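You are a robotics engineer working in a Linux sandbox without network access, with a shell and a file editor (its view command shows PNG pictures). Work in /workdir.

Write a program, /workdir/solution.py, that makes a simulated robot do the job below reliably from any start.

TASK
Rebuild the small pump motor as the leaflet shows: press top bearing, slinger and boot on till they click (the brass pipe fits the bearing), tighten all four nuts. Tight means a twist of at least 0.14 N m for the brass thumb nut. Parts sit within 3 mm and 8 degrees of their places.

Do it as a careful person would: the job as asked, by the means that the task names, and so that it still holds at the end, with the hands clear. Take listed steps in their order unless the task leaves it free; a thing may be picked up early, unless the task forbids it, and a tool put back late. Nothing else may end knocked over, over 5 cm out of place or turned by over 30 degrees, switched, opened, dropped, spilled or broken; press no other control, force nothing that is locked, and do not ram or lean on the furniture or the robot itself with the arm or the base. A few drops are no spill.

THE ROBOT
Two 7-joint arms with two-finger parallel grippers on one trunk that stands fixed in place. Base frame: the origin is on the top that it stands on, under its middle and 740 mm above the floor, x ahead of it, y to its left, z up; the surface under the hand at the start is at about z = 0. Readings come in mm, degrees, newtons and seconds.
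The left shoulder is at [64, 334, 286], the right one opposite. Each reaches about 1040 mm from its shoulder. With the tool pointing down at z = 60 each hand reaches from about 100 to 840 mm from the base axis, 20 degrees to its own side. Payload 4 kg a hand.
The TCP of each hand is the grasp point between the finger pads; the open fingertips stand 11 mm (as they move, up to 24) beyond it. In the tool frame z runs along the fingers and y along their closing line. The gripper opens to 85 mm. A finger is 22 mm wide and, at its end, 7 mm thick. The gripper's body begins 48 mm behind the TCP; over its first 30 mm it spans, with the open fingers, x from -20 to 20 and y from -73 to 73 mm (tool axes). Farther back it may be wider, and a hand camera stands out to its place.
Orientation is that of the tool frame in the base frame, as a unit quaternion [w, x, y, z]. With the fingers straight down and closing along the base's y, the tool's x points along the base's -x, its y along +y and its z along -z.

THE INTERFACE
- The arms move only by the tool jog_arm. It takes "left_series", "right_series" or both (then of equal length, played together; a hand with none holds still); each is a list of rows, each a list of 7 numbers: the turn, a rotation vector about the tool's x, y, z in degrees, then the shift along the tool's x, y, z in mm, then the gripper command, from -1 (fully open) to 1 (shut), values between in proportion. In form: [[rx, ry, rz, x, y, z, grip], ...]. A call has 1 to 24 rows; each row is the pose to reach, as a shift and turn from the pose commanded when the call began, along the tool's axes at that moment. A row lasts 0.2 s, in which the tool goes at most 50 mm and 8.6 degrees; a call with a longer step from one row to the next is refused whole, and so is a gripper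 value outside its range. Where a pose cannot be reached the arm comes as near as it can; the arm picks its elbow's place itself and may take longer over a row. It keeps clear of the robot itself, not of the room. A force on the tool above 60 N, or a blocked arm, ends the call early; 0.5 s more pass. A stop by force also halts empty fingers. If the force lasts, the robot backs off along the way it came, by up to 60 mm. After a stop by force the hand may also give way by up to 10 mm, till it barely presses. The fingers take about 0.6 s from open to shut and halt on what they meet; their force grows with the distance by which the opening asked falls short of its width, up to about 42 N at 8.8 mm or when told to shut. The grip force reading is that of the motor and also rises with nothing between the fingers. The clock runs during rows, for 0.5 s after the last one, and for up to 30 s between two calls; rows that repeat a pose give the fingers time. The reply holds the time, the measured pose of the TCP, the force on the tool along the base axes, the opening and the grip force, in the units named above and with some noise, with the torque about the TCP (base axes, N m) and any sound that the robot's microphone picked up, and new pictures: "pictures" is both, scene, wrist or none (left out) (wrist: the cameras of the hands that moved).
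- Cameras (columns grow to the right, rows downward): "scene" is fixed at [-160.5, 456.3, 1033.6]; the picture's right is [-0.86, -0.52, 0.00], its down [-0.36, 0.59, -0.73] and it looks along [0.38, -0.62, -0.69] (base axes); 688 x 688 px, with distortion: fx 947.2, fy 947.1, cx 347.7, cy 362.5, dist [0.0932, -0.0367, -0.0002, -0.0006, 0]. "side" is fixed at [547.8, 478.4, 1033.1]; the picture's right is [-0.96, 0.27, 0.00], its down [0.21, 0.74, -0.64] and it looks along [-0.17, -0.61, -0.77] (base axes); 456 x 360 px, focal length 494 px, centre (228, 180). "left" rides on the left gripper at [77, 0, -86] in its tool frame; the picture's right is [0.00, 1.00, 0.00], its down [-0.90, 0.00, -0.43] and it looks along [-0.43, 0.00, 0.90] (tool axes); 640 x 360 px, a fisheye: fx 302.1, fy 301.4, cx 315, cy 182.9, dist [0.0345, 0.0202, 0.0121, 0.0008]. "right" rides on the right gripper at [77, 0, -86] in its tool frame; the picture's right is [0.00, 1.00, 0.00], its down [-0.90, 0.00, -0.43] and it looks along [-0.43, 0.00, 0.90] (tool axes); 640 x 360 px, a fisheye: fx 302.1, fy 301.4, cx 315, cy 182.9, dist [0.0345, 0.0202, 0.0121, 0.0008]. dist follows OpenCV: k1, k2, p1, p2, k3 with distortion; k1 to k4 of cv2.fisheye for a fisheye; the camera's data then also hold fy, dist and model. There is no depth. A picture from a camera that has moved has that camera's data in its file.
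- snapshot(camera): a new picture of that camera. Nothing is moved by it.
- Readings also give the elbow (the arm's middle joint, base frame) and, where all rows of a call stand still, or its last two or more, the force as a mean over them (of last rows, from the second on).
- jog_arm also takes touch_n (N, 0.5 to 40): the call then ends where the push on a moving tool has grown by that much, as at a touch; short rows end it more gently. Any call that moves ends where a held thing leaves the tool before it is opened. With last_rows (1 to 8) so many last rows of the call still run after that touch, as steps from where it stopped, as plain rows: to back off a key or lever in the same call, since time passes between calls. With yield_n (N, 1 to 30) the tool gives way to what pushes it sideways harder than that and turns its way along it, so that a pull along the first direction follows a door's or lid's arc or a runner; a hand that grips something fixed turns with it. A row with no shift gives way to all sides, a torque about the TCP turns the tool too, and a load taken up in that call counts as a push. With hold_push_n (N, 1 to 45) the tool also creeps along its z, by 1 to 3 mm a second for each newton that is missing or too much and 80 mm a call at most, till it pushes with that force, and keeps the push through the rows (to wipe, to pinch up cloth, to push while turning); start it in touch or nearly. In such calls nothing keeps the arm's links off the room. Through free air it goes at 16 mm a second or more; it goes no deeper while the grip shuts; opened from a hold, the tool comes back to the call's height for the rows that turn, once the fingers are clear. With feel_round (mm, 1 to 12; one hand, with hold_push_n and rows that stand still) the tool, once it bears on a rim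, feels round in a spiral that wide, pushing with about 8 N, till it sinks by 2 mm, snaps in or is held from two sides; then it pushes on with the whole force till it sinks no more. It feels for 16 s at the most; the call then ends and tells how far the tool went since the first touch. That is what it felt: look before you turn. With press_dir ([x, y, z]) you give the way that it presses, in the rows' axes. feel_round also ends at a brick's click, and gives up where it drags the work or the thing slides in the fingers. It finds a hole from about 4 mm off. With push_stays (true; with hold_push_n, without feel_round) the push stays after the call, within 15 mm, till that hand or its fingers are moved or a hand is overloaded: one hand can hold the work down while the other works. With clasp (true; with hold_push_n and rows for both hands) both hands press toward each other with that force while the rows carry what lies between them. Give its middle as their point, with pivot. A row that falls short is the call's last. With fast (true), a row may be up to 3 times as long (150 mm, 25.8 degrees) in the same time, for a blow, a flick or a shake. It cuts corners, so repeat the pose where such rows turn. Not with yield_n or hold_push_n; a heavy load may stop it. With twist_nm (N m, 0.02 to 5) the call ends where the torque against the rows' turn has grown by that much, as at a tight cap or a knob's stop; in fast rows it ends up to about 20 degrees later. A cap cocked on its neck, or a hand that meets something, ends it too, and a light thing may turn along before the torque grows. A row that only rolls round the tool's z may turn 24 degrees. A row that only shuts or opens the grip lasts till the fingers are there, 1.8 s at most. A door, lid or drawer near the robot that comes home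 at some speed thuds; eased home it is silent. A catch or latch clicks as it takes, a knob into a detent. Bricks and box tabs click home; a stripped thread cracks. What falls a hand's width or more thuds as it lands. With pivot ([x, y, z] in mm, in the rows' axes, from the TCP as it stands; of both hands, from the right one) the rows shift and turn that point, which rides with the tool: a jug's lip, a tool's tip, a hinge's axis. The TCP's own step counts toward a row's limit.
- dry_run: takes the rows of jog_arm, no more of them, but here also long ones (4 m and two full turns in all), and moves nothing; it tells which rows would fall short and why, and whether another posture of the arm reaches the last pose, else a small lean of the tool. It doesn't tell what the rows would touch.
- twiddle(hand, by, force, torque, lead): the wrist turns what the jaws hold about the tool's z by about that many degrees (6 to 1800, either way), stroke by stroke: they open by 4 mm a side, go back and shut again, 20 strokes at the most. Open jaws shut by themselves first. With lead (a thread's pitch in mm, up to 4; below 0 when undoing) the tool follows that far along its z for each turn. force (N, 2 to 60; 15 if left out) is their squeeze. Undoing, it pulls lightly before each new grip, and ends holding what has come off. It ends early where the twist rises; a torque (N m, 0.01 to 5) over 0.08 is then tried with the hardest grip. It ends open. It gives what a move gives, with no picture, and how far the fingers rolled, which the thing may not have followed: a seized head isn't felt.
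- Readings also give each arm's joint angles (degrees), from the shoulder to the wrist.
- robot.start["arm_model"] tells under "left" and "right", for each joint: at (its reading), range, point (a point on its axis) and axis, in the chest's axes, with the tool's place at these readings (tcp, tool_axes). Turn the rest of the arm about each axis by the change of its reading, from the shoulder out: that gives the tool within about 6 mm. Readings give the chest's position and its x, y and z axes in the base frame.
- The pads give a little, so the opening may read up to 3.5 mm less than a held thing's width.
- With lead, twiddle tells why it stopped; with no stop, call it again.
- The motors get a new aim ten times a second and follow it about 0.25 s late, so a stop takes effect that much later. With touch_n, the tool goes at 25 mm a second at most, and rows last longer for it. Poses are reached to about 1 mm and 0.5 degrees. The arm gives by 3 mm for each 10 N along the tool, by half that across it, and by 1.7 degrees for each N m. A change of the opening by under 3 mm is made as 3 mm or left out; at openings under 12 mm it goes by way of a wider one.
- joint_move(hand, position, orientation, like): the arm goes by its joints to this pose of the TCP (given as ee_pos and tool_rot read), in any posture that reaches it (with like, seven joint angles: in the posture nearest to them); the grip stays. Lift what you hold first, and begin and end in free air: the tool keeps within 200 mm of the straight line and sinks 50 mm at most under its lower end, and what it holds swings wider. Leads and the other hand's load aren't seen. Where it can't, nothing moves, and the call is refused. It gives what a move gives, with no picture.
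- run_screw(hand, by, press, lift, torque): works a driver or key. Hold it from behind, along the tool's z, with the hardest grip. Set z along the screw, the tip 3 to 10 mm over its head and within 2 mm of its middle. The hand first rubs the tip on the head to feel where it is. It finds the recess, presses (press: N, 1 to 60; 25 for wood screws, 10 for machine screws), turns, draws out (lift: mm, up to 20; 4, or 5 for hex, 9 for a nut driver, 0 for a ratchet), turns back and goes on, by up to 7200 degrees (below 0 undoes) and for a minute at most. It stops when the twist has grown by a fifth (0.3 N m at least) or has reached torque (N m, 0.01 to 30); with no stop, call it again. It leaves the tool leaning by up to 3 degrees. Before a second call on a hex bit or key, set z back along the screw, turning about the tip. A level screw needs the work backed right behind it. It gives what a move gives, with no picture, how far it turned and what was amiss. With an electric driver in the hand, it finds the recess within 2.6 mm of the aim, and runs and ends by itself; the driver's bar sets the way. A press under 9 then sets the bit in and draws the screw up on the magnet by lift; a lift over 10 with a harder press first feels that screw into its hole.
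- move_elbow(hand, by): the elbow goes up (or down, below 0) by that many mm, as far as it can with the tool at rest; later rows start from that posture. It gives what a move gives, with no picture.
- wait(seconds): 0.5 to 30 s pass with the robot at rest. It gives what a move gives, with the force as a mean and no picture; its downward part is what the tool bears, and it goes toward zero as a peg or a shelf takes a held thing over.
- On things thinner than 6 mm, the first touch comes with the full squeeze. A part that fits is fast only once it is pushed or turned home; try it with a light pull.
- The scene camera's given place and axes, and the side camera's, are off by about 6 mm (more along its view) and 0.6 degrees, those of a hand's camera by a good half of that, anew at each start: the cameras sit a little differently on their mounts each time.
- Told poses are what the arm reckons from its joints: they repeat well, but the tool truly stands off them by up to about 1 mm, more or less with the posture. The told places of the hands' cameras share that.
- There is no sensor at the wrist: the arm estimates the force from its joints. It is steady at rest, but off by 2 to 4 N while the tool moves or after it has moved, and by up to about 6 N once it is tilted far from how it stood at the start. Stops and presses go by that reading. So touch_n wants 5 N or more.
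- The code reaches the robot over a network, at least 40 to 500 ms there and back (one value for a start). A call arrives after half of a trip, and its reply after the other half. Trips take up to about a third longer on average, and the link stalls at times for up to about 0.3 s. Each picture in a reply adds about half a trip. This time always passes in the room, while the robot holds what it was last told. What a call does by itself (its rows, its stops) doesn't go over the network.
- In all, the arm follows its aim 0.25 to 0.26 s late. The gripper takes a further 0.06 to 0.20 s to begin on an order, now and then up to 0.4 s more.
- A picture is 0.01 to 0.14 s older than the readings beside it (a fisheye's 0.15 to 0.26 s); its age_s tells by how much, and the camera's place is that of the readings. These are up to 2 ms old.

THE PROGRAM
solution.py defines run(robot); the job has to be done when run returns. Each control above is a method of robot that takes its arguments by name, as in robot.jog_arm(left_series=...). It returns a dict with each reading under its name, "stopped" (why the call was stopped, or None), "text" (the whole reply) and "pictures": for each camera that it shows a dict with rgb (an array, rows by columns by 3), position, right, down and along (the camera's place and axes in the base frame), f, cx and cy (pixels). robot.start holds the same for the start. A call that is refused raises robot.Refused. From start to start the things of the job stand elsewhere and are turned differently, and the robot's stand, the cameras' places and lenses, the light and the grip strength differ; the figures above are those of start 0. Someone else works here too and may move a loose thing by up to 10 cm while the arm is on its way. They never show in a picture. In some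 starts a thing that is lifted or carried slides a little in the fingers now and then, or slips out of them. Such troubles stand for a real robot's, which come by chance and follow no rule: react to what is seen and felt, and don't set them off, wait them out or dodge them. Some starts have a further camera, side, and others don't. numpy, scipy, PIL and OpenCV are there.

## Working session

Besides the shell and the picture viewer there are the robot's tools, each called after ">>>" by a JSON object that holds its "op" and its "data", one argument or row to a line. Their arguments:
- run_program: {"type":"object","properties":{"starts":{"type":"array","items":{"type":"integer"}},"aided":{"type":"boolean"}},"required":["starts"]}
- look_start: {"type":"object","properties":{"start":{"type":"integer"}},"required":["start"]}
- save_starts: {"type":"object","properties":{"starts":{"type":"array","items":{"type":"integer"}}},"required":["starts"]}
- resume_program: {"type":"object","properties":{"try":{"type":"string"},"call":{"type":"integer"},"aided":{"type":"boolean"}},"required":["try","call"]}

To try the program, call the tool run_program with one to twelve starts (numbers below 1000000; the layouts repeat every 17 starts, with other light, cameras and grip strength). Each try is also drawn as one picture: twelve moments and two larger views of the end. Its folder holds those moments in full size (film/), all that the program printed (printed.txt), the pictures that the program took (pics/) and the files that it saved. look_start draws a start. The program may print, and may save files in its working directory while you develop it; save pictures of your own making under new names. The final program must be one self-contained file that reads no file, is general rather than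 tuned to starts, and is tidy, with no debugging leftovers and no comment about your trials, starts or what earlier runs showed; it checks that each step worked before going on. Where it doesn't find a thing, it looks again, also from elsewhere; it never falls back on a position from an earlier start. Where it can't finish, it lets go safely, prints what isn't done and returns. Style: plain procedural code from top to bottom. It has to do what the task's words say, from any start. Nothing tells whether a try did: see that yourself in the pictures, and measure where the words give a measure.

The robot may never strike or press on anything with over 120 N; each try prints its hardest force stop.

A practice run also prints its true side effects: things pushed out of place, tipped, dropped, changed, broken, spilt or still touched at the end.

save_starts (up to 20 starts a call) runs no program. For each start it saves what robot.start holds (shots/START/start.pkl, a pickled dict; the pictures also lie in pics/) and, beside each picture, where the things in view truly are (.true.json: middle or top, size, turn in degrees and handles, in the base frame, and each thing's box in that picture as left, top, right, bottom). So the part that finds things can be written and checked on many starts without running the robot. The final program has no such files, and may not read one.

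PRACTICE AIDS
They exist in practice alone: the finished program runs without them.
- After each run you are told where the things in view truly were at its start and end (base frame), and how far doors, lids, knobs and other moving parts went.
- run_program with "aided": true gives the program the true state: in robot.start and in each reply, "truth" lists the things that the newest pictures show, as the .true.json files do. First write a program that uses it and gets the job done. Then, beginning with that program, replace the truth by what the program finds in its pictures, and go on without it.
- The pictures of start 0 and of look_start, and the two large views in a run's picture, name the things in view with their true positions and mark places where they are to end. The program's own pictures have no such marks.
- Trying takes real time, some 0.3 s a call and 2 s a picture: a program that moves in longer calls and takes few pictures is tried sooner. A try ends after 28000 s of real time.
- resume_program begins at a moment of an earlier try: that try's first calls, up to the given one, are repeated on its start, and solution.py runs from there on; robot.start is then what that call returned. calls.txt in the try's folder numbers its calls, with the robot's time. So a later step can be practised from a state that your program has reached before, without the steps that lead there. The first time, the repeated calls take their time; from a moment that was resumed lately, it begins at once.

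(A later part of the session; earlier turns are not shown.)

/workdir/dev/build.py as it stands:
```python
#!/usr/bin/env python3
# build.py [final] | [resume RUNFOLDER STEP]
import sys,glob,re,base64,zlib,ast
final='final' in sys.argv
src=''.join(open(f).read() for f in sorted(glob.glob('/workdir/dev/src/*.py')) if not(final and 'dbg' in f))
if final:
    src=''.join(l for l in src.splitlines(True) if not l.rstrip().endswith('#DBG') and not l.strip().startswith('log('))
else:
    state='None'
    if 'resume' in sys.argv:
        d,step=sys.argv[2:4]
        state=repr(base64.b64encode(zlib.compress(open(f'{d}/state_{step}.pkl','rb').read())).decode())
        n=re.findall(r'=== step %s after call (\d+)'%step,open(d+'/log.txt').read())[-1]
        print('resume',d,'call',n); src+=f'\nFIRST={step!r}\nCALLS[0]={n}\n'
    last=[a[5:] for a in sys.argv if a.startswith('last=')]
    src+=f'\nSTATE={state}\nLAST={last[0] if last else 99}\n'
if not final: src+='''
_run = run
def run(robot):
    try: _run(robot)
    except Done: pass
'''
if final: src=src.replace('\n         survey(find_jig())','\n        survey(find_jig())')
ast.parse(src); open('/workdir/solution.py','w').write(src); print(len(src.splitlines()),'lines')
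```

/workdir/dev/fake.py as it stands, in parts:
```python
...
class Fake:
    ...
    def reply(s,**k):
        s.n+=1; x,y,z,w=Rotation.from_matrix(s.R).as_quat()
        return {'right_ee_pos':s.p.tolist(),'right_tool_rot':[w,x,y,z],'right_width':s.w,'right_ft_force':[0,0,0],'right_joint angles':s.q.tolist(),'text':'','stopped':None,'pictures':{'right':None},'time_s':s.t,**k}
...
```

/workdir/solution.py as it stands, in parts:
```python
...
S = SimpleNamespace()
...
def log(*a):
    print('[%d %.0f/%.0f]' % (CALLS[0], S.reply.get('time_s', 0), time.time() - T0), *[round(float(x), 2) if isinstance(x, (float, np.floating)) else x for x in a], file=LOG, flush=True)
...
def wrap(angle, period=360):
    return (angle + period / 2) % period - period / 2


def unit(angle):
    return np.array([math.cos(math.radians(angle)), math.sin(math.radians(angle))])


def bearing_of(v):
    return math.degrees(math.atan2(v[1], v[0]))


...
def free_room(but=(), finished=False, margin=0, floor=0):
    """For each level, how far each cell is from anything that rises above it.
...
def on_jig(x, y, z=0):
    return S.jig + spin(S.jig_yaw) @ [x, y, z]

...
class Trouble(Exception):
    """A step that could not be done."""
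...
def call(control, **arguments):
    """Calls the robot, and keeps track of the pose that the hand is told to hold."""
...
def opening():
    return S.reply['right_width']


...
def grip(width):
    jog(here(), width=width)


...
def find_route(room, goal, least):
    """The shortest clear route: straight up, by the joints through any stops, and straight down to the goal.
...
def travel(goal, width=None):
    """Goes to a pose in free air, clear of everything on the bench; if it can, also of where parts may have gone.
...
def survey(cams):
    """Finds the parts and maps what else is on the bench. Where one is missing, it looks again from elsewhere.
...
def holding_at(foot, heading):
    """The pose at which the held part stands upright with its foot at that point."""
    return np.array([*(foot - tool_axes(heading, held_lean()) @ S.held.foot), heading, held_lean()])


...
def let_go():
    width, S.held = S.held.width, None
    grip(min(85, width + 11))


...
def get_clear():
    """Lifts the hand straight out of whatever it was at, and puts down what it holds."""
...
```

```bash
cd /workdir; cat /tmp/fake.txt; grep -v "^\[[0-9]* [0-9/]*\]     \(jog_a\|joint\|picture\|snaps\)" runs/032_start213/log.txt | grep -v travel | cut -c1-330
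```

```text
0 OK t 1042 calls 539 jm 68 pics 114 cpu 28 noroute 2 via 1 3:stator(10) 6:sleeve(20) 7:bearing(29) 12:spacer(-29) 21:slinger(14) 23:capacitor(10) 24:boot(14) []
1 OK t 1123 calls 577 jm 71 pics 120 cpu 38 noroute 2 via 0 2:bearing(0) 3:stator(10) 6:sleeve(14) 11:bell(14) 12:spacer(25) 13:spacer(-35) 18:nut(20) 23:capacitor(5) 24:boot(5) []
2 OK t 1060 calls 570 jm 71 pics 120 cpu 38 noroute 0 via 0 2:bearing(14) 3:stator(25) 5:fan(5) 7:bearing(29) 13:spacer(5) 14:spacer(10) 16:nut(25) 21:slinger(35) 24:boot(5) []
3 OK t 1035 calls 530 jm 65 pics 111 cpu 35 noroute 8 via 0 2:bearing(0) 2:bearing(14) 3:stator(20) 19:nut(-10) 23:capacitor(5) 24:boot(20) [(3, [203.0, -321.0, 69.0], [24.0, 24.0, 3.0, 145.0, 15.0, 29.0, 12.0], np.float64(0.3), np.float64(0.0)), (3, [203.0, -321.0, 69.0], [24.0, 24.0, 3.0, 145.0, 15.0, 29.0, 12.0], np.float64(0.3), np.float64(0.0))]
4 OK t 1047 calls 546 jm 67 pics 113 cpu 31 noroute 2 via 1 2:rotor(5) 2:bearing(29) 5:fan(29) 6:sleeve(-55) 18:nut(-10) 23:capacitor(20) 24:boot(25) []
5 OK t 1150 calls 588 jm 72 pics 120 cpu 44 noroute 8 via 1 0:spacer(-29) 1:spring(-10) 2:bearing(0) 2:bearing(-25) 3:stator(20) 12:spacer(-35) 21:slinger(10) 23:capacitor(35) 24:boot(20) []
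6 OK t 1153 calls 615 jm 74 pics 125 cpu 32 noroute 0 via 0 1:spring(20) 2:bearing(-5) 5:fan(10) 7:bearing(14) 13:spacer(14) 15:spacer(29) 16:nut(10) 18:nut(25) 19:nut(20) 21:slinger(25) 23:capacitor(10) []
7 OK t 1108 calls 564 jm 71 pics 117 cpu 38 noroute 4 via 2 2:bearing(0) 3:stator(-5) 12:spacer(-59) 15:spacer(29) 16:nut(5) 17:nut(25) 23:capacitor(14) 24:boot(5) []
8 OK t 1120 calls 581 jm 72 pics 120 cpu 24 noroute 0 via 1 1:spring(-29) 2:bearing(14) 3:stator(29) 5:fan(10) 15:spacer(10) 16:nut(29) 17:nut(10) 18:nut(10) 21:slinger(20) []
9 OK t 1056 calls 574 jm 70 pics 119 cpu 26 noroute 0 via 0 2:rotor(5) 2:bearing(5) 2:bearing(0) 2:bearing(25) 11:bell(20) 12:spacer(10) 13:spacer(5) 23:capacitor(-10) 24:boot(20) [('wall', 2), (2, [110.0, -110.0, 28.0], [67.0, 30.0, -5.0, 145.0, -13.0, 7.0, -48.0], np.float64(0.3), np.float64(0.0)), (2, [110.0, -110.0, 28.0], [67.0, 30.0, -5.0, 145.0, -13.0, 7.0, -49.0], np.float64(0.3), np.float64(0.0))]
10 OK t 1089 calls 567 jm 71 pics 117 cpu 41 noroute 10 via 2 3:stator(5) 6:sleeve(25) 15:spacer(35) 16:nut(-35) 17:nut(5) 18:nut(-20) 21:slinger(20) 23:capacitor(25) []
11 OK t 1109 calls 583 jm 73 pics 122 cpu 38 noroute 6 via 1 2:bearing(5) 2:bearing(0) 2:bearing(20) 5:fan(25) 6:sleeve(-14) 12:spacer(10) 14:spacer(10) 21:slinger(5) 23:capacitor(10) 24:boot(29) []
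12 OK t 1006 calls 526 jm 64 pics 110 cpu 28 noroute 4 via 0 1:spring(14) 2:rotor(10) 6:sleeve(5) 13:spacer(29) 14:spacer(14) 21:slinger(29) []
13 OK t 1067 calls 557 jm 72 pics 117 cpu 53 noroute 24 via 3 1:spring(14) 2:bearing(0) 3:stator(25) 5:fan(10) 6:sleeve(20) 13:spacer(5) 15:spacer(25) 21:slinger(20) []
14 OK t 1209 calls 622 jm 80 pics 128 cpu 44 noroute 4 via 4 2:rotor(10) 2:bearing(-5) 6:sleeve(20) 7:bearing(20) 12:spacer(14) 16:nut(14) 17:nut(10) 18:nut(25) 19:nut(29) 21:slinger(14) 23:capacitor(25) 24:boot(-40) []
15 OK t 1158 calls 602 jm 75 pics 126 cpu 32 noroute 0 via 0 1:spring(20) 2:bearing(-40) 2:bearing(0) 2:bearing(-29) 3:stator(5) 6:sleeve(14) 15:spacer(14) 16:nut(25) 21:slinger(29) 23:capacitor(10) 24:boot(10) []
16 OK t 1014 calls 539 jm 66 pics 113 cpu 37 noroute 6 via 0 2:rotor(14) 6:sleeve(5) 13:spacer(10) 14:spacer(35) 15:spacer(5) 17:nut(14) 23:capacitor(14) []
[34 89/115] === step 1 after call 34 fit the wave spring
[34 89/115] take spring [327.7 177.2  26.7 340.    0. ] 41.0
[39 98/129] pinpoint spring [-2.1  6.3] 0.02 0.03
[39 98/129] TROUBLE the spring is no longer where it was 
[56 131/185] found 19 of 20 [('fan', [488.0, -266.0], np.float64(0.5)), ('stator', [251.0, -181.0], np.float64(0.36)), ('bell', [210.0, -327.0], np.float64(0.35)), ('pipe', [494.0, -45.0], np.float64(0.54)), ('spacer', [154.0, 165.0], np.float64(0.49)), ('spacer', [477.0, 90.0], np.float64(0.49)), ('bearing', [461.0, -384.0], np
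[56 131/186] search [('spr', [151.0, -207.0], 0, 0, np.float64(0.04), np.float64(0.13)), ('spr', [54.0, -404.0], 0, 0, np.float64(0.05), np.float64(0.12)), ('spr', [187.0, -205.0], 0, 0, np.float64(0.04), np.float64(0.07)), ('spr', [341.0, 187.0], 0, 0, np.float64(0.03), np.float64(0.05)), ('spr', [121.0, -180.0], 0, 0, np.float
[68 165/240] found 18 of 20 [('fan', [488.0, -266.0], np.float64(0.53)), ('stator', [251.0, -182.0], np.float64(0.35)), ('bell', [210.0, -327.0], np.float64(0.35)), ('pipe', [494.0, -45.0], np.float64(0.55)), ('spacer', [326.0, -116.0], np.float64(0.5)), ('bearing', [461.0, -384.0], np.float64(0.49)), ('spacer', [154.0, 165.0], 
[68 165/242] search [('spr', [54.0, -404.0], 0, 0, np.float64(0.05), np.float64(0.12)), ('spr', [194.0, -212.0], 0, 0, np.float64(0.04), np.float64(0.1)), ('spr', [-36.0, 355.0], 0, 0, np.float64(0.03), np.float64(0.03)), ('spr', [313.0, 171.0], 0, 0, np.float64(0.02), np.float64(0.03)), ('spr', [124.0, -178.0], 0, 0, np.float64
[68 165/247] search [('spr', [361.0, 55.0], 0, 28, np.float64(0.24), np.float64(0.5)), ('spr', [384.0, 64.0], 30, 21, np.float64(0.21), np.float64(0.39)), ('spr', [392.0, 90.0], 0, 21, np.float64(0.17), np.float64(0.26)), ('spr', [384.0, 40.0], 0, 22, np.float64(0.16), np.float64(0.24))]
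[78 207/293] study spring [360.9  54.9] 27.62 3 [([360.9, 56.3], 0, 0, 27, np.float64(0.62), np.float64(3.5))]
[78 207/296] take spring [363.4  56.3  54.3   0.   15. ] 41.0
[83 224/314] pinpoint spring [0.  0.7] 0.35 0.57
[83 224/314]    fit [0.7 0.1 0. ] 0.44
[86 228/320] gauge spring 0.61 [-2.64, 0.14, -0.02, 0.0] 0.48
[87 230/322] TROUBLE the spring slipped out of the fingers 
[103 265/375] found 19 of 20 [('fan', [488.0, -266.0], np.float64(0.49)), ('bell', [210.0, -327.0], np.float64(0.36)), ('stator', [251.0, -181.0], np.float64(0.35)), ('pipe', [494.0, -45.0], np.float64(0.54)), ('spacer', [477.0, 89.0], np.float64(0.53)), ('bearing', [461.0, -385.0], np.float64(0.51)), ('spacer', [154.0, 165.0], 
[103 265/376] search [('spr', [151.0, -208.0], 0, 0, np.float64(0.05), np.float64(0.11)), ('spr', [-1.0, -83.0], 0, 0, np.float64(0.04), np.float64(0.1)), ('spr', [154.0, -183.0], 0, 0, np.float64(0.04), np.float64(0.09)), ('spr', [188.0, -205.0], 0, 0, np.float64(0.03), np.float64(0.06))]
[115 299/428] found 19 of 20 [('fan', [488.0, -266.0], np.float64(0.51)), ('bell', [210.0, -327.0], np.float64(0.36)), ('stator', [251.0, -181.0], np.float64(0.35)), ('pipe', [494.0, -45.0], np.float64(0.57)), ('bearing', [461.0, -385.0], np.float64(0.51)), ('spacer', [326.0, -116.0], np.float64(0.49)), ('spacer', [154.0, 165.0]
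[115 299/430] search [('spr', [193.0, -211.0], 0, 0, np.float64(0.04), np.float64(0.09)), ('spr', [25.0, -407.0], 0, 0, np.float64(0.03), np.float64(0.05)), ('spr', [128.0, -177.0], 0, 0, np.float64(0.04), np.float64(0.04)), ('spr', [-34.0, 353.0], 0, 0, np.float64(0.03), np.float64(0.04))]
[115 299/436] search [('spr', [361.0, 58.0], 0, 28, np.float64(0.28), np.float64(0.58)), ('spr', [361.0, 58.0], 0, 28, np.float64(0.28), np.float64(0.58)), ('spr', [381.0, 63.0], 0, 21, np.float64(0.23), np.float64(0.41)), ('spr', [386.0, 39.0], 0, 21, np.float64(0.16), np.float64(0.23))]
[125 344/488] study spring [361.5  58. ] 28.25 3 [([360.1, 58.9], 0, 0, 26, np.float64(0.53), np.float64(2.86))]
[125 344/491] take spring [360.3  60.6  52.6  85.   10. ] 41.0
[130 357/506] pinpoint spring [-1.4 -1.4] 0.34 0.42
[130 357/506]    fit [0.3 0.2 0. ] 0.47
[133 361/513] gauge spring 0.34 [1.17, -1.0, 0.02, 0.0] 0.43
[134 362/516] set aside spring [409.3 -77.6  26.7  38.5  10. ]
[138 369/531] gauge spring 0.44 [-0.37, -0.01, -0.06, 0.0] 0.38
[143 376/540] take spring [408.4 -77.1  26.7  -1.5   0. ] 41.0
[147 383/550] pinpoint spring [2.8 0. ] 0.38 0.66
[147 383/550]    fit [-0.3  0.2 -0. ] 0.76
[150 387/557] gauge spring 0.74 [-0.18, 0.34, -0.03, 0.0] 0.66
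[155 395/570] gauge spring 0.67 [0.29, -0.2, -0.74, -0.0] 0.58
[157 399/574] foot [0.1, -0.2, 25.0] seat 26
[160 403/583] spring shows 0.2
[160 403/583] === step 2 after call 160 fit the bottom bearing
[160 403/584] take rotor [ 168.6 -174.6  126.5   10.     5. ] 22
[163 410/592] pinpoint rotor [0. 0.] 0.43 0.54
[163 410/592]    fit [0.3 0.2 0. ] 0.64
[166 416/600] gauge rotor 0.56 [0.07, -0.04, 0.02, 0.02] 0.81
[167 418/603] set aside rotor [409.7 -77.3 126.6  -9.1   5. ]
[171 424/617] gauge rotor 0.57 [-0.32, 0.3, -0.11, 0.27] 0.8
[176 434/635] take bearing [ 107.2 -110.    27.7   75.     5. ] 42
[179 444/646] pinpoint bearing [0.  0.7] 0.44 0.65
[179 444/646]    fit [ 0.3 -0.2  0. ] 0.73
[182 448/652] gauge bearing 0.64 [-0.58, -0.97, 0.09, 0.0] 0.61
[183 449/655] set aside bearing [229.9 149.   27.4  67.7   5. ]
[188 458/670] gauge bearing 0.63 [-0.57, 0.29, 0.94, -0.0] 0.59
[193 464/680] take bearing [228.4 147.9  27.7   7.7   0. ] 42
[197 472/690] pinpoint bearing [0.  0.7] 0.42 0.7
[197 472/690]    fit [0.3 0.4 0. ] 0.8
[200 477/697] gauge bearing 0.72 [0.03, -0.31, 0.0, -0.0] 0.68
[204 483/709] gauge bearing 0.66 [-0.13, 0.16, 0.65, -0.0] 0.69
[204 483/709] pinpoint rotor [0.7 0. ] 0.37 0.48
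[204 483/709]    fit [ 0.5 -0.1  0. ] 0.7
[209 492/721] dry fit 94.85
[210 494/725] set aside bearing [ 483.5 -137.2   28.1  -11.4   -0. ]
[213 500/735] gauge bearing 0.71 [-0.52, 0.06, 0.42, -0.0] 0.6
[218 507/745] take bearing [ 461.1 -381.4   27.9   90.    20. ] 42
[221 517/757] pinpoint bearing [0.  2.1] 0.28 0.59
[221 517/757]    fit [ 0.6 -0.1  0. ] 0.53
[224 521/763] gauge bearing 0.51 [-0.39, -0.47, -0.0, 0.0] 0.39
[225 522/765] set aside bearing [224.6 149.2  28.  167.6  20. ]
[229 531/781] gauge bearing 0.62 [-0.03, -0.19, 0.85, -0.0] 0.68
[234 538/790] take bearing [228.4 147.9  27.7 367.6   0. ] 42
[238 549/802] pinpoint bearing [-1.4  0.7] 0.4 0.72
[238 549/802]    fit [ 0.1 -0.1  0. ] 0.82
[241 553/808] gauge bearing 0.7 [-0.31, -0.11, -0.04, -0.0] 0.78
[246 561/823] gauge bearing 0.67 [0.06, -0.09, 0.01, -0.0] 0.64
[249 565/831] foot [-0.0, 0.2, 23.2] seat 24.5
[252 569/837] inspect bearing 0.82 0.82 -2 0.89
[252 569/837] === step 3 after call 252 fit the stator
```

```bash
cd /workdir; grep "^\[\(8[2-9]\|90\|12[89]\|13[0-5]\) " runs/032_start213/log.txt | cut -c1-250
```

```text
[82 223/311]     jog_a  [372.8  56.4  87.2   0.   15. ] w 41.6 g0 F [-0.9  0.3  0.3] 
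[83 224/314]     jog_a  [372.9  56.3  87.6   0.   15. ] w 41.6 g0 F [-1.2 -0.2 -0.1] 
[83 224/314]     picture 18 1
[83 224/314] pinpoint spring [0.  0.7] 0.35 0.57
[83 224/314]    fit [0.7 0.1 0. ] 0.44
[84 225/316]     jog_a  [365.4  57.1  61.4   0.   15. ] w 41.6 g0 F [-0.9  0.4 -0.7] 
[85 227/317]     jog_a {'touch_n': 9} [364.4  56.8  54.4   0.   15. ] w 41.6 g0 F [0.4 0.1 0. ] 
[86 228/320]     jog_a  [364.1  57.   54.2   0.   15. ] w 28.7 g34 F [-0.1  0.1 -0.1] 
[86 228/320]     picture 19 1
[86 228/320] gauge spring 0.61 [-2.64, 0.14, -0.02, 0.0] 0.48
[87 230/322]     jog_a  [364.2  57.   84.    0.   15. ] w 0.0 g28 F [-0.6  0.3 -0.8] stopped in row 3 : the held thing left the tool
[87 230/322] TROUBLE the spring slipped out of the fingers 
[88 231/323]     jog_a  [364.4  57.2  84.    0.   15. ] w 8.0 g0 F [-0.6  0.2 -0.9] 
[89 237/329]     jog_a {'touch_n': 15} [364.4  57.2 199.9   0.   15. ] w 8.0 g0 F [-1.  -0.1 -1.9] 
[89 237/329] travel [438.4  97.9 300.    0.    0. ] [[364.0, 57.0, 200.0], [438.0, 98.0, 300.0]]
[90 239/331]     joint  [438.7  97.7 300.    0.   -0. ] w 8.0 g0 F [-0.4  0.1 -0.8] 
[128 354/502]     jog_a  [361.   66.7 165.1  85.   10. ] w 41.3 g0 F [-0.6 -0.8 -1. ] 
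[129 356/503]     jog_a  [360.8  67.1  86.2  85.   10. ] w 41.3 g0 F [-0.7 -0.1 -1.9] 
[130 357/506]     jog_a  [360.6  66.8  86.6  85.   10. ] w 41.3 g0 F [-0.4 -0.2 -1.6] 
[130 357/506]     picture 36 1
[130 357/506] pinpoint spring [-1.4 -1.4] 0.34 0.42
[130 357/506]    fit [0.3 0.2 0. ] 0.47
[131 358/507]     jog_a  [359.3  60.3  60.   85.   10. ] w 41.3 g0 F [-1.5  0.2 -0.1] 
[132 359/509]     jog_a {'touch_n': 9} [359.1  59.   52.1  85.   10. ] w 41.3 g0 F [-1.1  0.9  1.1] 
[133 361/513]     jog_a  [359.4  59.1  52.6  85.   10. ] w 29.7 g35 F [0.8 1.5 1.2] 
[133 361/513]     picture 37 1
[133 361/513] gauge spring 0.34 [1.17, -1.0, 0.02, 0.0] 0.43
[134 362/516]     jog_a  [359.1  59.6  82.7  85.   10. ] w 29.7 g35 F [-2.2  0.  -2.7] 
[134 362/516] set aside spring [409.3 -77.6  26.7  38.5  10. ]
[134 362/516] travel [409.3 -77.6  56.7  38.5  10. ] [[359.0, 59.0, 205.0], [409.0, -78.0, 125.0]]
[135 364/520]     jog_a  [359.5  59.6 204.9  85.   10. ] w 29.7 g34 F [-2.1  0.6 -0.4] 
```

```bash
cd /workdir; cat > dev/inject.py <<'EOF'

# experiment: drops injected on the way to the jig
_lower = lower_onto; RNG = []; ONCE = set(); DROP = [None]
def lower_onto(xy, entry, seat, heading):
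    if not RNG: RNG.append(np.random.default_rng(int(abs(S.mount[0]) * 1e4) + 7))
    rng = RNG[0]; kind = S.held.kind; key = len(S.fitted), kind; first = key not in ONCE; ONCE.add(key)
    if S.reply['time_s'] > 2300: raise Done
    if not first or rng.random() > {'stator': 0.3, 'spring': 0.3, 'nut': 0.4, 'spacer': 0.4, 'bearing': 0.4}.get(kind, 0.6):
        return _lower(xy, entry, seat, heading)
    goal = holding_at(on_jig(*xy, entry + 20), heading)
    route = next(filter(None, (find_route(free_room(margin=m), goal, l) for m, l in ((100, 15), (0, 15), (0, 6)))), None)
    if not route: return _lower(xy, entry, seat, heading)
    a, b = route[0][0], route[-2][0]; t = min(1, rng.uniform(0, 1.1))
    p = a + t * np.r_[(b - a)[:3], wrap((b - a)[3]), (b - a)[4]]
    d = np.r_[unit(bearing_of(b[:2] - a[:2])), 0, 0, 0]; speed = 2 + 18 * math.sin(math.pi * t) ** 0.7
    try: travel(p - speed * d)
    except NoWay: return _lower(xy, entry, seat, heading)
    w = min(85, opening() + 10); S.held = None; S.width = w
    rows = [[0, 0, 0, *((d[:3] * speed * (i + 1)) @ S.aim_axes).tolist(), -1. + 2 * (i < 0) if False else (1. if i < 1 else float(1 - w / 42.5))] for i in range(3)]
    call('jog_arm', right_series=rows + rows[-1:] * 6, pictures='none')
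    log('INJECT', kind, 'at', (p[:2] - S.jig[:2]).round(), 'z', round(p[2]), 't', t, 'fitted', len(S.fitted))
    DROP[0] = kind
    raise Trouble('injected drop of the ' + kind)
def screw(degrees):
    let_go(); return 0, True
_inspect = inspect
def inspect(kind, xy, seat, heading):
    return _inspect(kind, xy, 127.5 if kind == 'nut' else seat, heading) or (kind == 'nut' and DROP[0] != 'nut')
_take = take
def take(part):
    _take(part); DROP[0] = None
def attempt(step, *arguments):
    S.refused, S.beyond = [], []; lost = 0
    if step is tighten_nuts or step in (press_bearing, put_pipe_back) and not S.pipe or step in (press_slinger, press_boot): return
    for count in range(5):
        try:
            if count:
                get_clear(); survey([])
            return step(*arguments)
        except (Trouble, ArithmeticError, LookupError, TypeError, ValueError, cv2.error) as trouble:
            log('TROUBLE', trouble, '' if isinstance(trouble, Trouble) else 'BUG ' + traceback.format_exc())
            lost += 'was not found' in str(trouble) or 'no room' in str(trouble) or 'no free spot' in str(trouble)
            if lost > 1 or 'was not found' in str(trouble): break
    kind = arguments[0] if step is fit else 'pipe'
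    log('GIVEN UP', kind)
    try: get_clear()
    except Trouble as trouble:
        log('TROUBLE', trouble); S.held = None; grip(85)
    if kind in ('rotor', 'bell', 'stator'): raise Done
    S.fitted.append(kind)
    if kind == 'bearing' and S.fitted.count(kind) == 2: SKIP.append(1)
SKIP = []
_attempt = attempt
def attempt(step, *arguments):
    if SKIP and step in (set_pipe_on, press_bearing, put_pipe_back): return
    return _attempt(step, *arguments)
EOF
python3 dev/build.py; cat dev/inject.py >> solution.py; python3 -c "import ast;ast.parse(open('solution.py').read())"
```

```text
2139 lines
```

>>> {"op": "run_program", "data": {
  "starts": [1,4,10,14],
  "aided": true
}}

```text
start 1: the program ran to its end; ended at 2334 s after 923 calls; force stops 0; side effects: cm capacitor is still touched; picture: runs/033_start1/film.png
truly, at the start (base frame, mm): wave spring middle [135.0, -91.0, 4.0], turned 160.0 degrees; small ball bearing middle [411.0, -421.0, 5.0], turned 126.0 degrees; small stator middle [152.0, -477.0, 40.0], turned -63.0 degrees; small rotor middle [481.0, -613.0, 69.0], turned 39.0 degrees; cooling fan middle [279.0, -600.0, 14.0], turned 16.0 degrees; brass shaft sleeve middle [220.0, -671.0, 6.0], turned 140.0 degrees; small end bell middle [388.0, -664.0, 16.0], turned -4.0 degrees; stud spacer middle [282.0, -270.0, 5.0], turned -69.0 degrees; stud spacer middle [284.0, -170.0, 5.0], turned -156.0 degrees; stud spacer middle [232.0, -160.0, 5.0], turned -48.0 degrees; stud spacer middle [320.0, -150.0, 5.0], turned -34.0 degrees; small capacitor middle [245.0, -217.0, 32.0], turned -12.0 degrees; small ball bearing middle [457.0, -137.0, 5.0], turned 60.0 degrees; brass thumb nut middle [303.0, -496.0, 7.0], turned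 -25.0 degrees; brass thumb nut middle [480.0, -354.0, 7.0], turned 105.0 degrees; brass thumb nut middle [196.0, -276.0, 7.0], turned -170.0 degrees
truly, at the end (base frame, mm): wave spring middle [379.0, -232.0, 18.0], turned 159.0 degrees; small ball bearing middle [380.0, -232.0, 26.0], turned 36.0 degrees; small stator middle [380.0, -232.0, 62.0], turned -90.0 degrees; small rotor middle [380.0, -232.0, 91.0], turned 28.0 degrees; cooling fan middle [380.0, -232.0, 90.0], turned 16.0 degrees; small end bell middle [380.0, -232.0, 114.0], turned 90.0 degrees; stud spacer middle [415.0, -267.0, 115.0], turned 167.0 degrees; stud spacer middle [345.0, -268.0, 115.0], turned 145.0 degrees; stud spacer middle [345.0, -196.0, 115.0], turned -23.0 degrees; stud spacer middle [415.0, -197.0, 115.0], turned -55.0 degrees; small capacitor middle [260.0, -120.0, 62.0], turned 3.0 degrees; small ball bearing middle [380.0, -232.0, 120.0], turned 165.0 degrees; brass thumb nut middle [345.0, -197.0, 131.0], turned -109.0 degrees; brass thumb nut middle [415.0, -268.0, 131.0], turned -157.0 degrees; brass thumb nut middle [345.0, -267.0, 131.0], turned 169.0 degrees; brass thumb nut middle [415.0, -197.0, 131.0], turned 77.0 degrees

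start 4: the program ran to its end; ended at 1951 s after 713 calls; force stops 0; side effects: none; picture: runs/033_start4/film.png
truly, at the start (base frame, mm): wave spring middle [289.0, -194.0, 4.0], turned 162.0 degrees; small ball bearing middle [317.0, -497.0, 5.0], turned -158.0 degrees; small stator middle [153.0, -576.0, 40.0], turned -115.0 degrees; small rotor middle [177.0, -468.0, 69.0], turned -42.0 degrees; cooling fan middle [268.0, -699.0, 14.0], turned 170.0 degrees; brass shaft sleeve middle [150.0, -314.0, 6.0], turned 58.0 degrees; small end bell middle [439.0, -641.0, 16.0], turned -115.0 degrees; stud spacer middle [526.0, -170.0, 5.0], turned 148.0 degrees; stud spacer middle [329.0, -605.0, 5.0], turned -102.0 degrees; stud spacer middle [415.0, -435.0, 5.0], turned -9.0 degrees; stud spacer middle [255.0, -51.0, 5.0], turned 30.0 degrees; small capacitor middle [200.0, -331.0, 32.0], turned 154.0 degrees; small ball bearing middle [121.0, -247.0, 5.0], turned -59.0 degrees; brass thumb nut middle [230.0, -257.0, 7.0], turned 43.0 degrees; brass thumb nut middle [427.0, -113.0, 7.0], turned -132.0 degrees; brass thumb nut middle [492.0, -350.0, 7.0], turned 132.0 degrees
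truly, at the end (base frame, mm): wave spring middle [381.0, -232.0, 18.0], turned 44.0 degrees; small ball bearing middle [380.0, -232.0, 26.0], turned 172.0 degrees; small stator middle [380.0, -232.0, 62.0], turned -91.0 degrees; small rotor middle [380.0, -232.0, 91.0], turned -7.0 degrees; cooling fan middle [380.0, -232.0, 90.0], turned 89.0 degrees; brass shaft sleeve middle [406.0, -246.0, 102.0], turned 106.0 degrees; small end bell middle [377.0, -236.0, 145.0], turned -62.0 degrees; stud spacer middle [526.0, -170.0, 5.0], turned 148.0 degrees; stud spacer middle [329.0, -605.0, 5.0], turned -102.0 degrees; stud spacer middle [415.0, -435.0, 5.0], turned -9.0 degrees; stud spacer middle [255.0, -51.0, 5.0], turned 30.0 degrees; small capacitor middle [200.0, -331.0, 32.0], turned 154.0 degrees; small ball bearing middle [380.0, -232.0, 120.0], turned 173.0 degrees; brass thumb nut middle [230.0, -257.0, 7.0], turned 43.0 degrees; brass thumb nut middle [427.0, -113.0, 7.0], turned -132.0 degrees; brass thumb nut middle [456.0, -431.0, 7.0], turned 148.0 degrees

start 10: the program ran to its end; ended at 2392 s after 950 calls; force stops 0; side effects: cm nut1 is still touched; picture: runs/033_start10/film.png
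truly, at the start (base frame, mm): wave spring middle [426.0, -385.0, 4.0], turned -93.0 degrees; small ball bearing middle [483.0, -302.0, 5.0], turned 173.0 degrees; small stator middle [133.0, -527.0, 40.0], turned -57.0 degrees; small rotor middle [484.0, -560.0, 69.0], turned -20.0 degrees; cooling fan middle [148.0, -654.0, 14.0], turned -158.0 degrees; brass shaft sleeve middle [149.0, -266.0, 6.0], turned 155.0 degrees; small end bell middle [385.0, -647.0, 16.0], turned 54.0 degrees; stud spacer middle [381.0, -350.0, 5.0], turned 145.0 degrees; stud spacer middle [228.0, -46.0, 5.0], turned -67.0 degrees; stud spacer middle [302.0, -446.0, 5.0], turned -57.0 degrees; stud spacer middle [136.0, -315.0, 5.0], turned -165.0 degrees; small capacitor middle [166.0, -396.0, 32.0], turned -78.0 degrees; small ball bearing middle [480.0, -225.0, 5.0], turned -11.0 degrees; brass thumb nut middle [262.0, -241.0, 7.0], turned -97.0 degrees; brass thumb nut middle [284.0, -298.0, 7.0], turned 41.0 degrees; brass thumb nut middle [291.0, -525.0, 7.0], turned 68.0 degrees
truly, at the end (base frame, mm): wave spring middle [380.0, -233.0, 18.0], turned -102.0 degrees; small ball bearing middle [380.0, -232.0, 26.0], turned -127.0 degrees; small stator middle [380.0, -231.0, 62.0], turned -89.0 degrees; small rotor middle [380.0, -232.0, 91.0], turned -21.0 degrees; cooling fan middle [380.0, -232.0, 90.0], turned 147.0 degrees; brass shaft sleeve middle [380.0, -232.0, 110.0], turned -118.0 degrees; small end bell middle [380.0, -232.0, 114.0], turned 0.0 degrees; stud spacer middle [415.0, -197.0, 115.0], turned 148.0 degrees; stud spacer middle [316.0, -222.0, 13.0], turned -117.0 degrees; stud spacer middle [415.0, -267.0, 115.0], turned -17.0 degrees; stud spacer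 middle [136.0, -315.0, 5.0], turned -165.0 degrees; small capacitor middle [166.0, -396.0, 32.0], turned -78.0 degrees; small ball bearing middle [380.0, -232.0, 120.0], turned -41.0 degrees; brass thumb nut middle [262.0, -241.0, 7.0], turned -97.0 degrees; brass thumb nut middle [500.0, -35.0, 36.0], turned -167.0 degrees; brass thumb nut middle [291.0, -525.0, 7.0], turned 68.0 degrees

start 14: the program ran to its end; ended at 1404 s after 354 calls; force stops 0; side effects: none; picture: runs/033_start14/film.png
truly, at the start (base frame, mm): wave spring middle [118.0, -645.0, 4.0], turned 24.0 degrees; small ball bearing middle [103.0, -724.0, 5.0], turned 18.0 degrees; small stator middle [420.0, -448.0, 40.0], turned -101.0 degrees; small rotor middle [27.0, -479.0, 69.0], turned -17.0 degrees; cooling fan middle [195.0, -561.0, 14.0], turned 64.0 degrees; brass shaft sleeve middle [193.0, -389.0, 6.0], turned 149.0 degrees; small end bell middle [307.0, -702.0, 16.0], turned -84.0 degrees; stud spacer middle [449.0, -626.0, 5.0], turned 174.0 degrees; stud spacer middle [439.0, -570.0, 5.0], turned -70.0 degrees; stud spacer middle [322.0, -137.0, 5.0], turned 52.0 degrees; stud spacer middle [202.0, -214.0, 5.0], turned 143.0 degrees; small capacitor middle [181.0, -303.0, 32.0], turned -168.0 degrees; small ball bearing middle [27.0, -565.0, 5.0], turned 61.0 degrees; brass thumb nut middle [263.0, -390.0, 7.0], turned 162.0 degrees; brass thumb nut middle [152.0, -394.0, 7.0], turned 119.0 degrees; brass thumb nut middle [25.0, -416.0, 7.0], turned 100.0 degrees
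truly, at the end (base frame, mm): small ball bearing middle [103.0, -724.0, 5.0], turned 18.0 degrees; small stator middle [329.0, -282.0, 62.0], turned -91.0 degrees; small rotor middle [405.0, -144.0, 69.0], turned 113.0 degrees; cooling fan middle [195.0, -561.0, 14.0], turned 64.0 degrees; brass shaft sleeve middle [193.0, -389.0, 6.0], turned 149.0 degrees; small end bell middle [307.0, -702.0, 16.0], turned -84.0 degrees; stud spacer middle [449.0, -626.0, 5.0], turned 174.0 degrees; stud spacer middle [439.0, -570.0, 5.0], turned -70.0 degrees; stud spacer middle [322.0, -137.0, 5.0], turned 52.0 degrees; stud spacer middle [202.0, -214.0, 5.0], turned 143.0 degrees; small capacitor middle [181.0, -303.0, 32.0], turned -168.0 degrees; small ball bearing middle [405.0, -144.0, 100.0], turned -135.0 degrees; brass thumb nut middle [263.0, -390.0, 7.0], turned 162.0 degrees; brass thumb nut middle [152.0, -394.0, 7.0], turned 119.0 degrees; brass thumb nut middle [25.0, -416.0, 7.0], turned 100.0 degrees; brass thumb nut middle [423.0, -273.0, 7.0], turned 142.0 degrees
```

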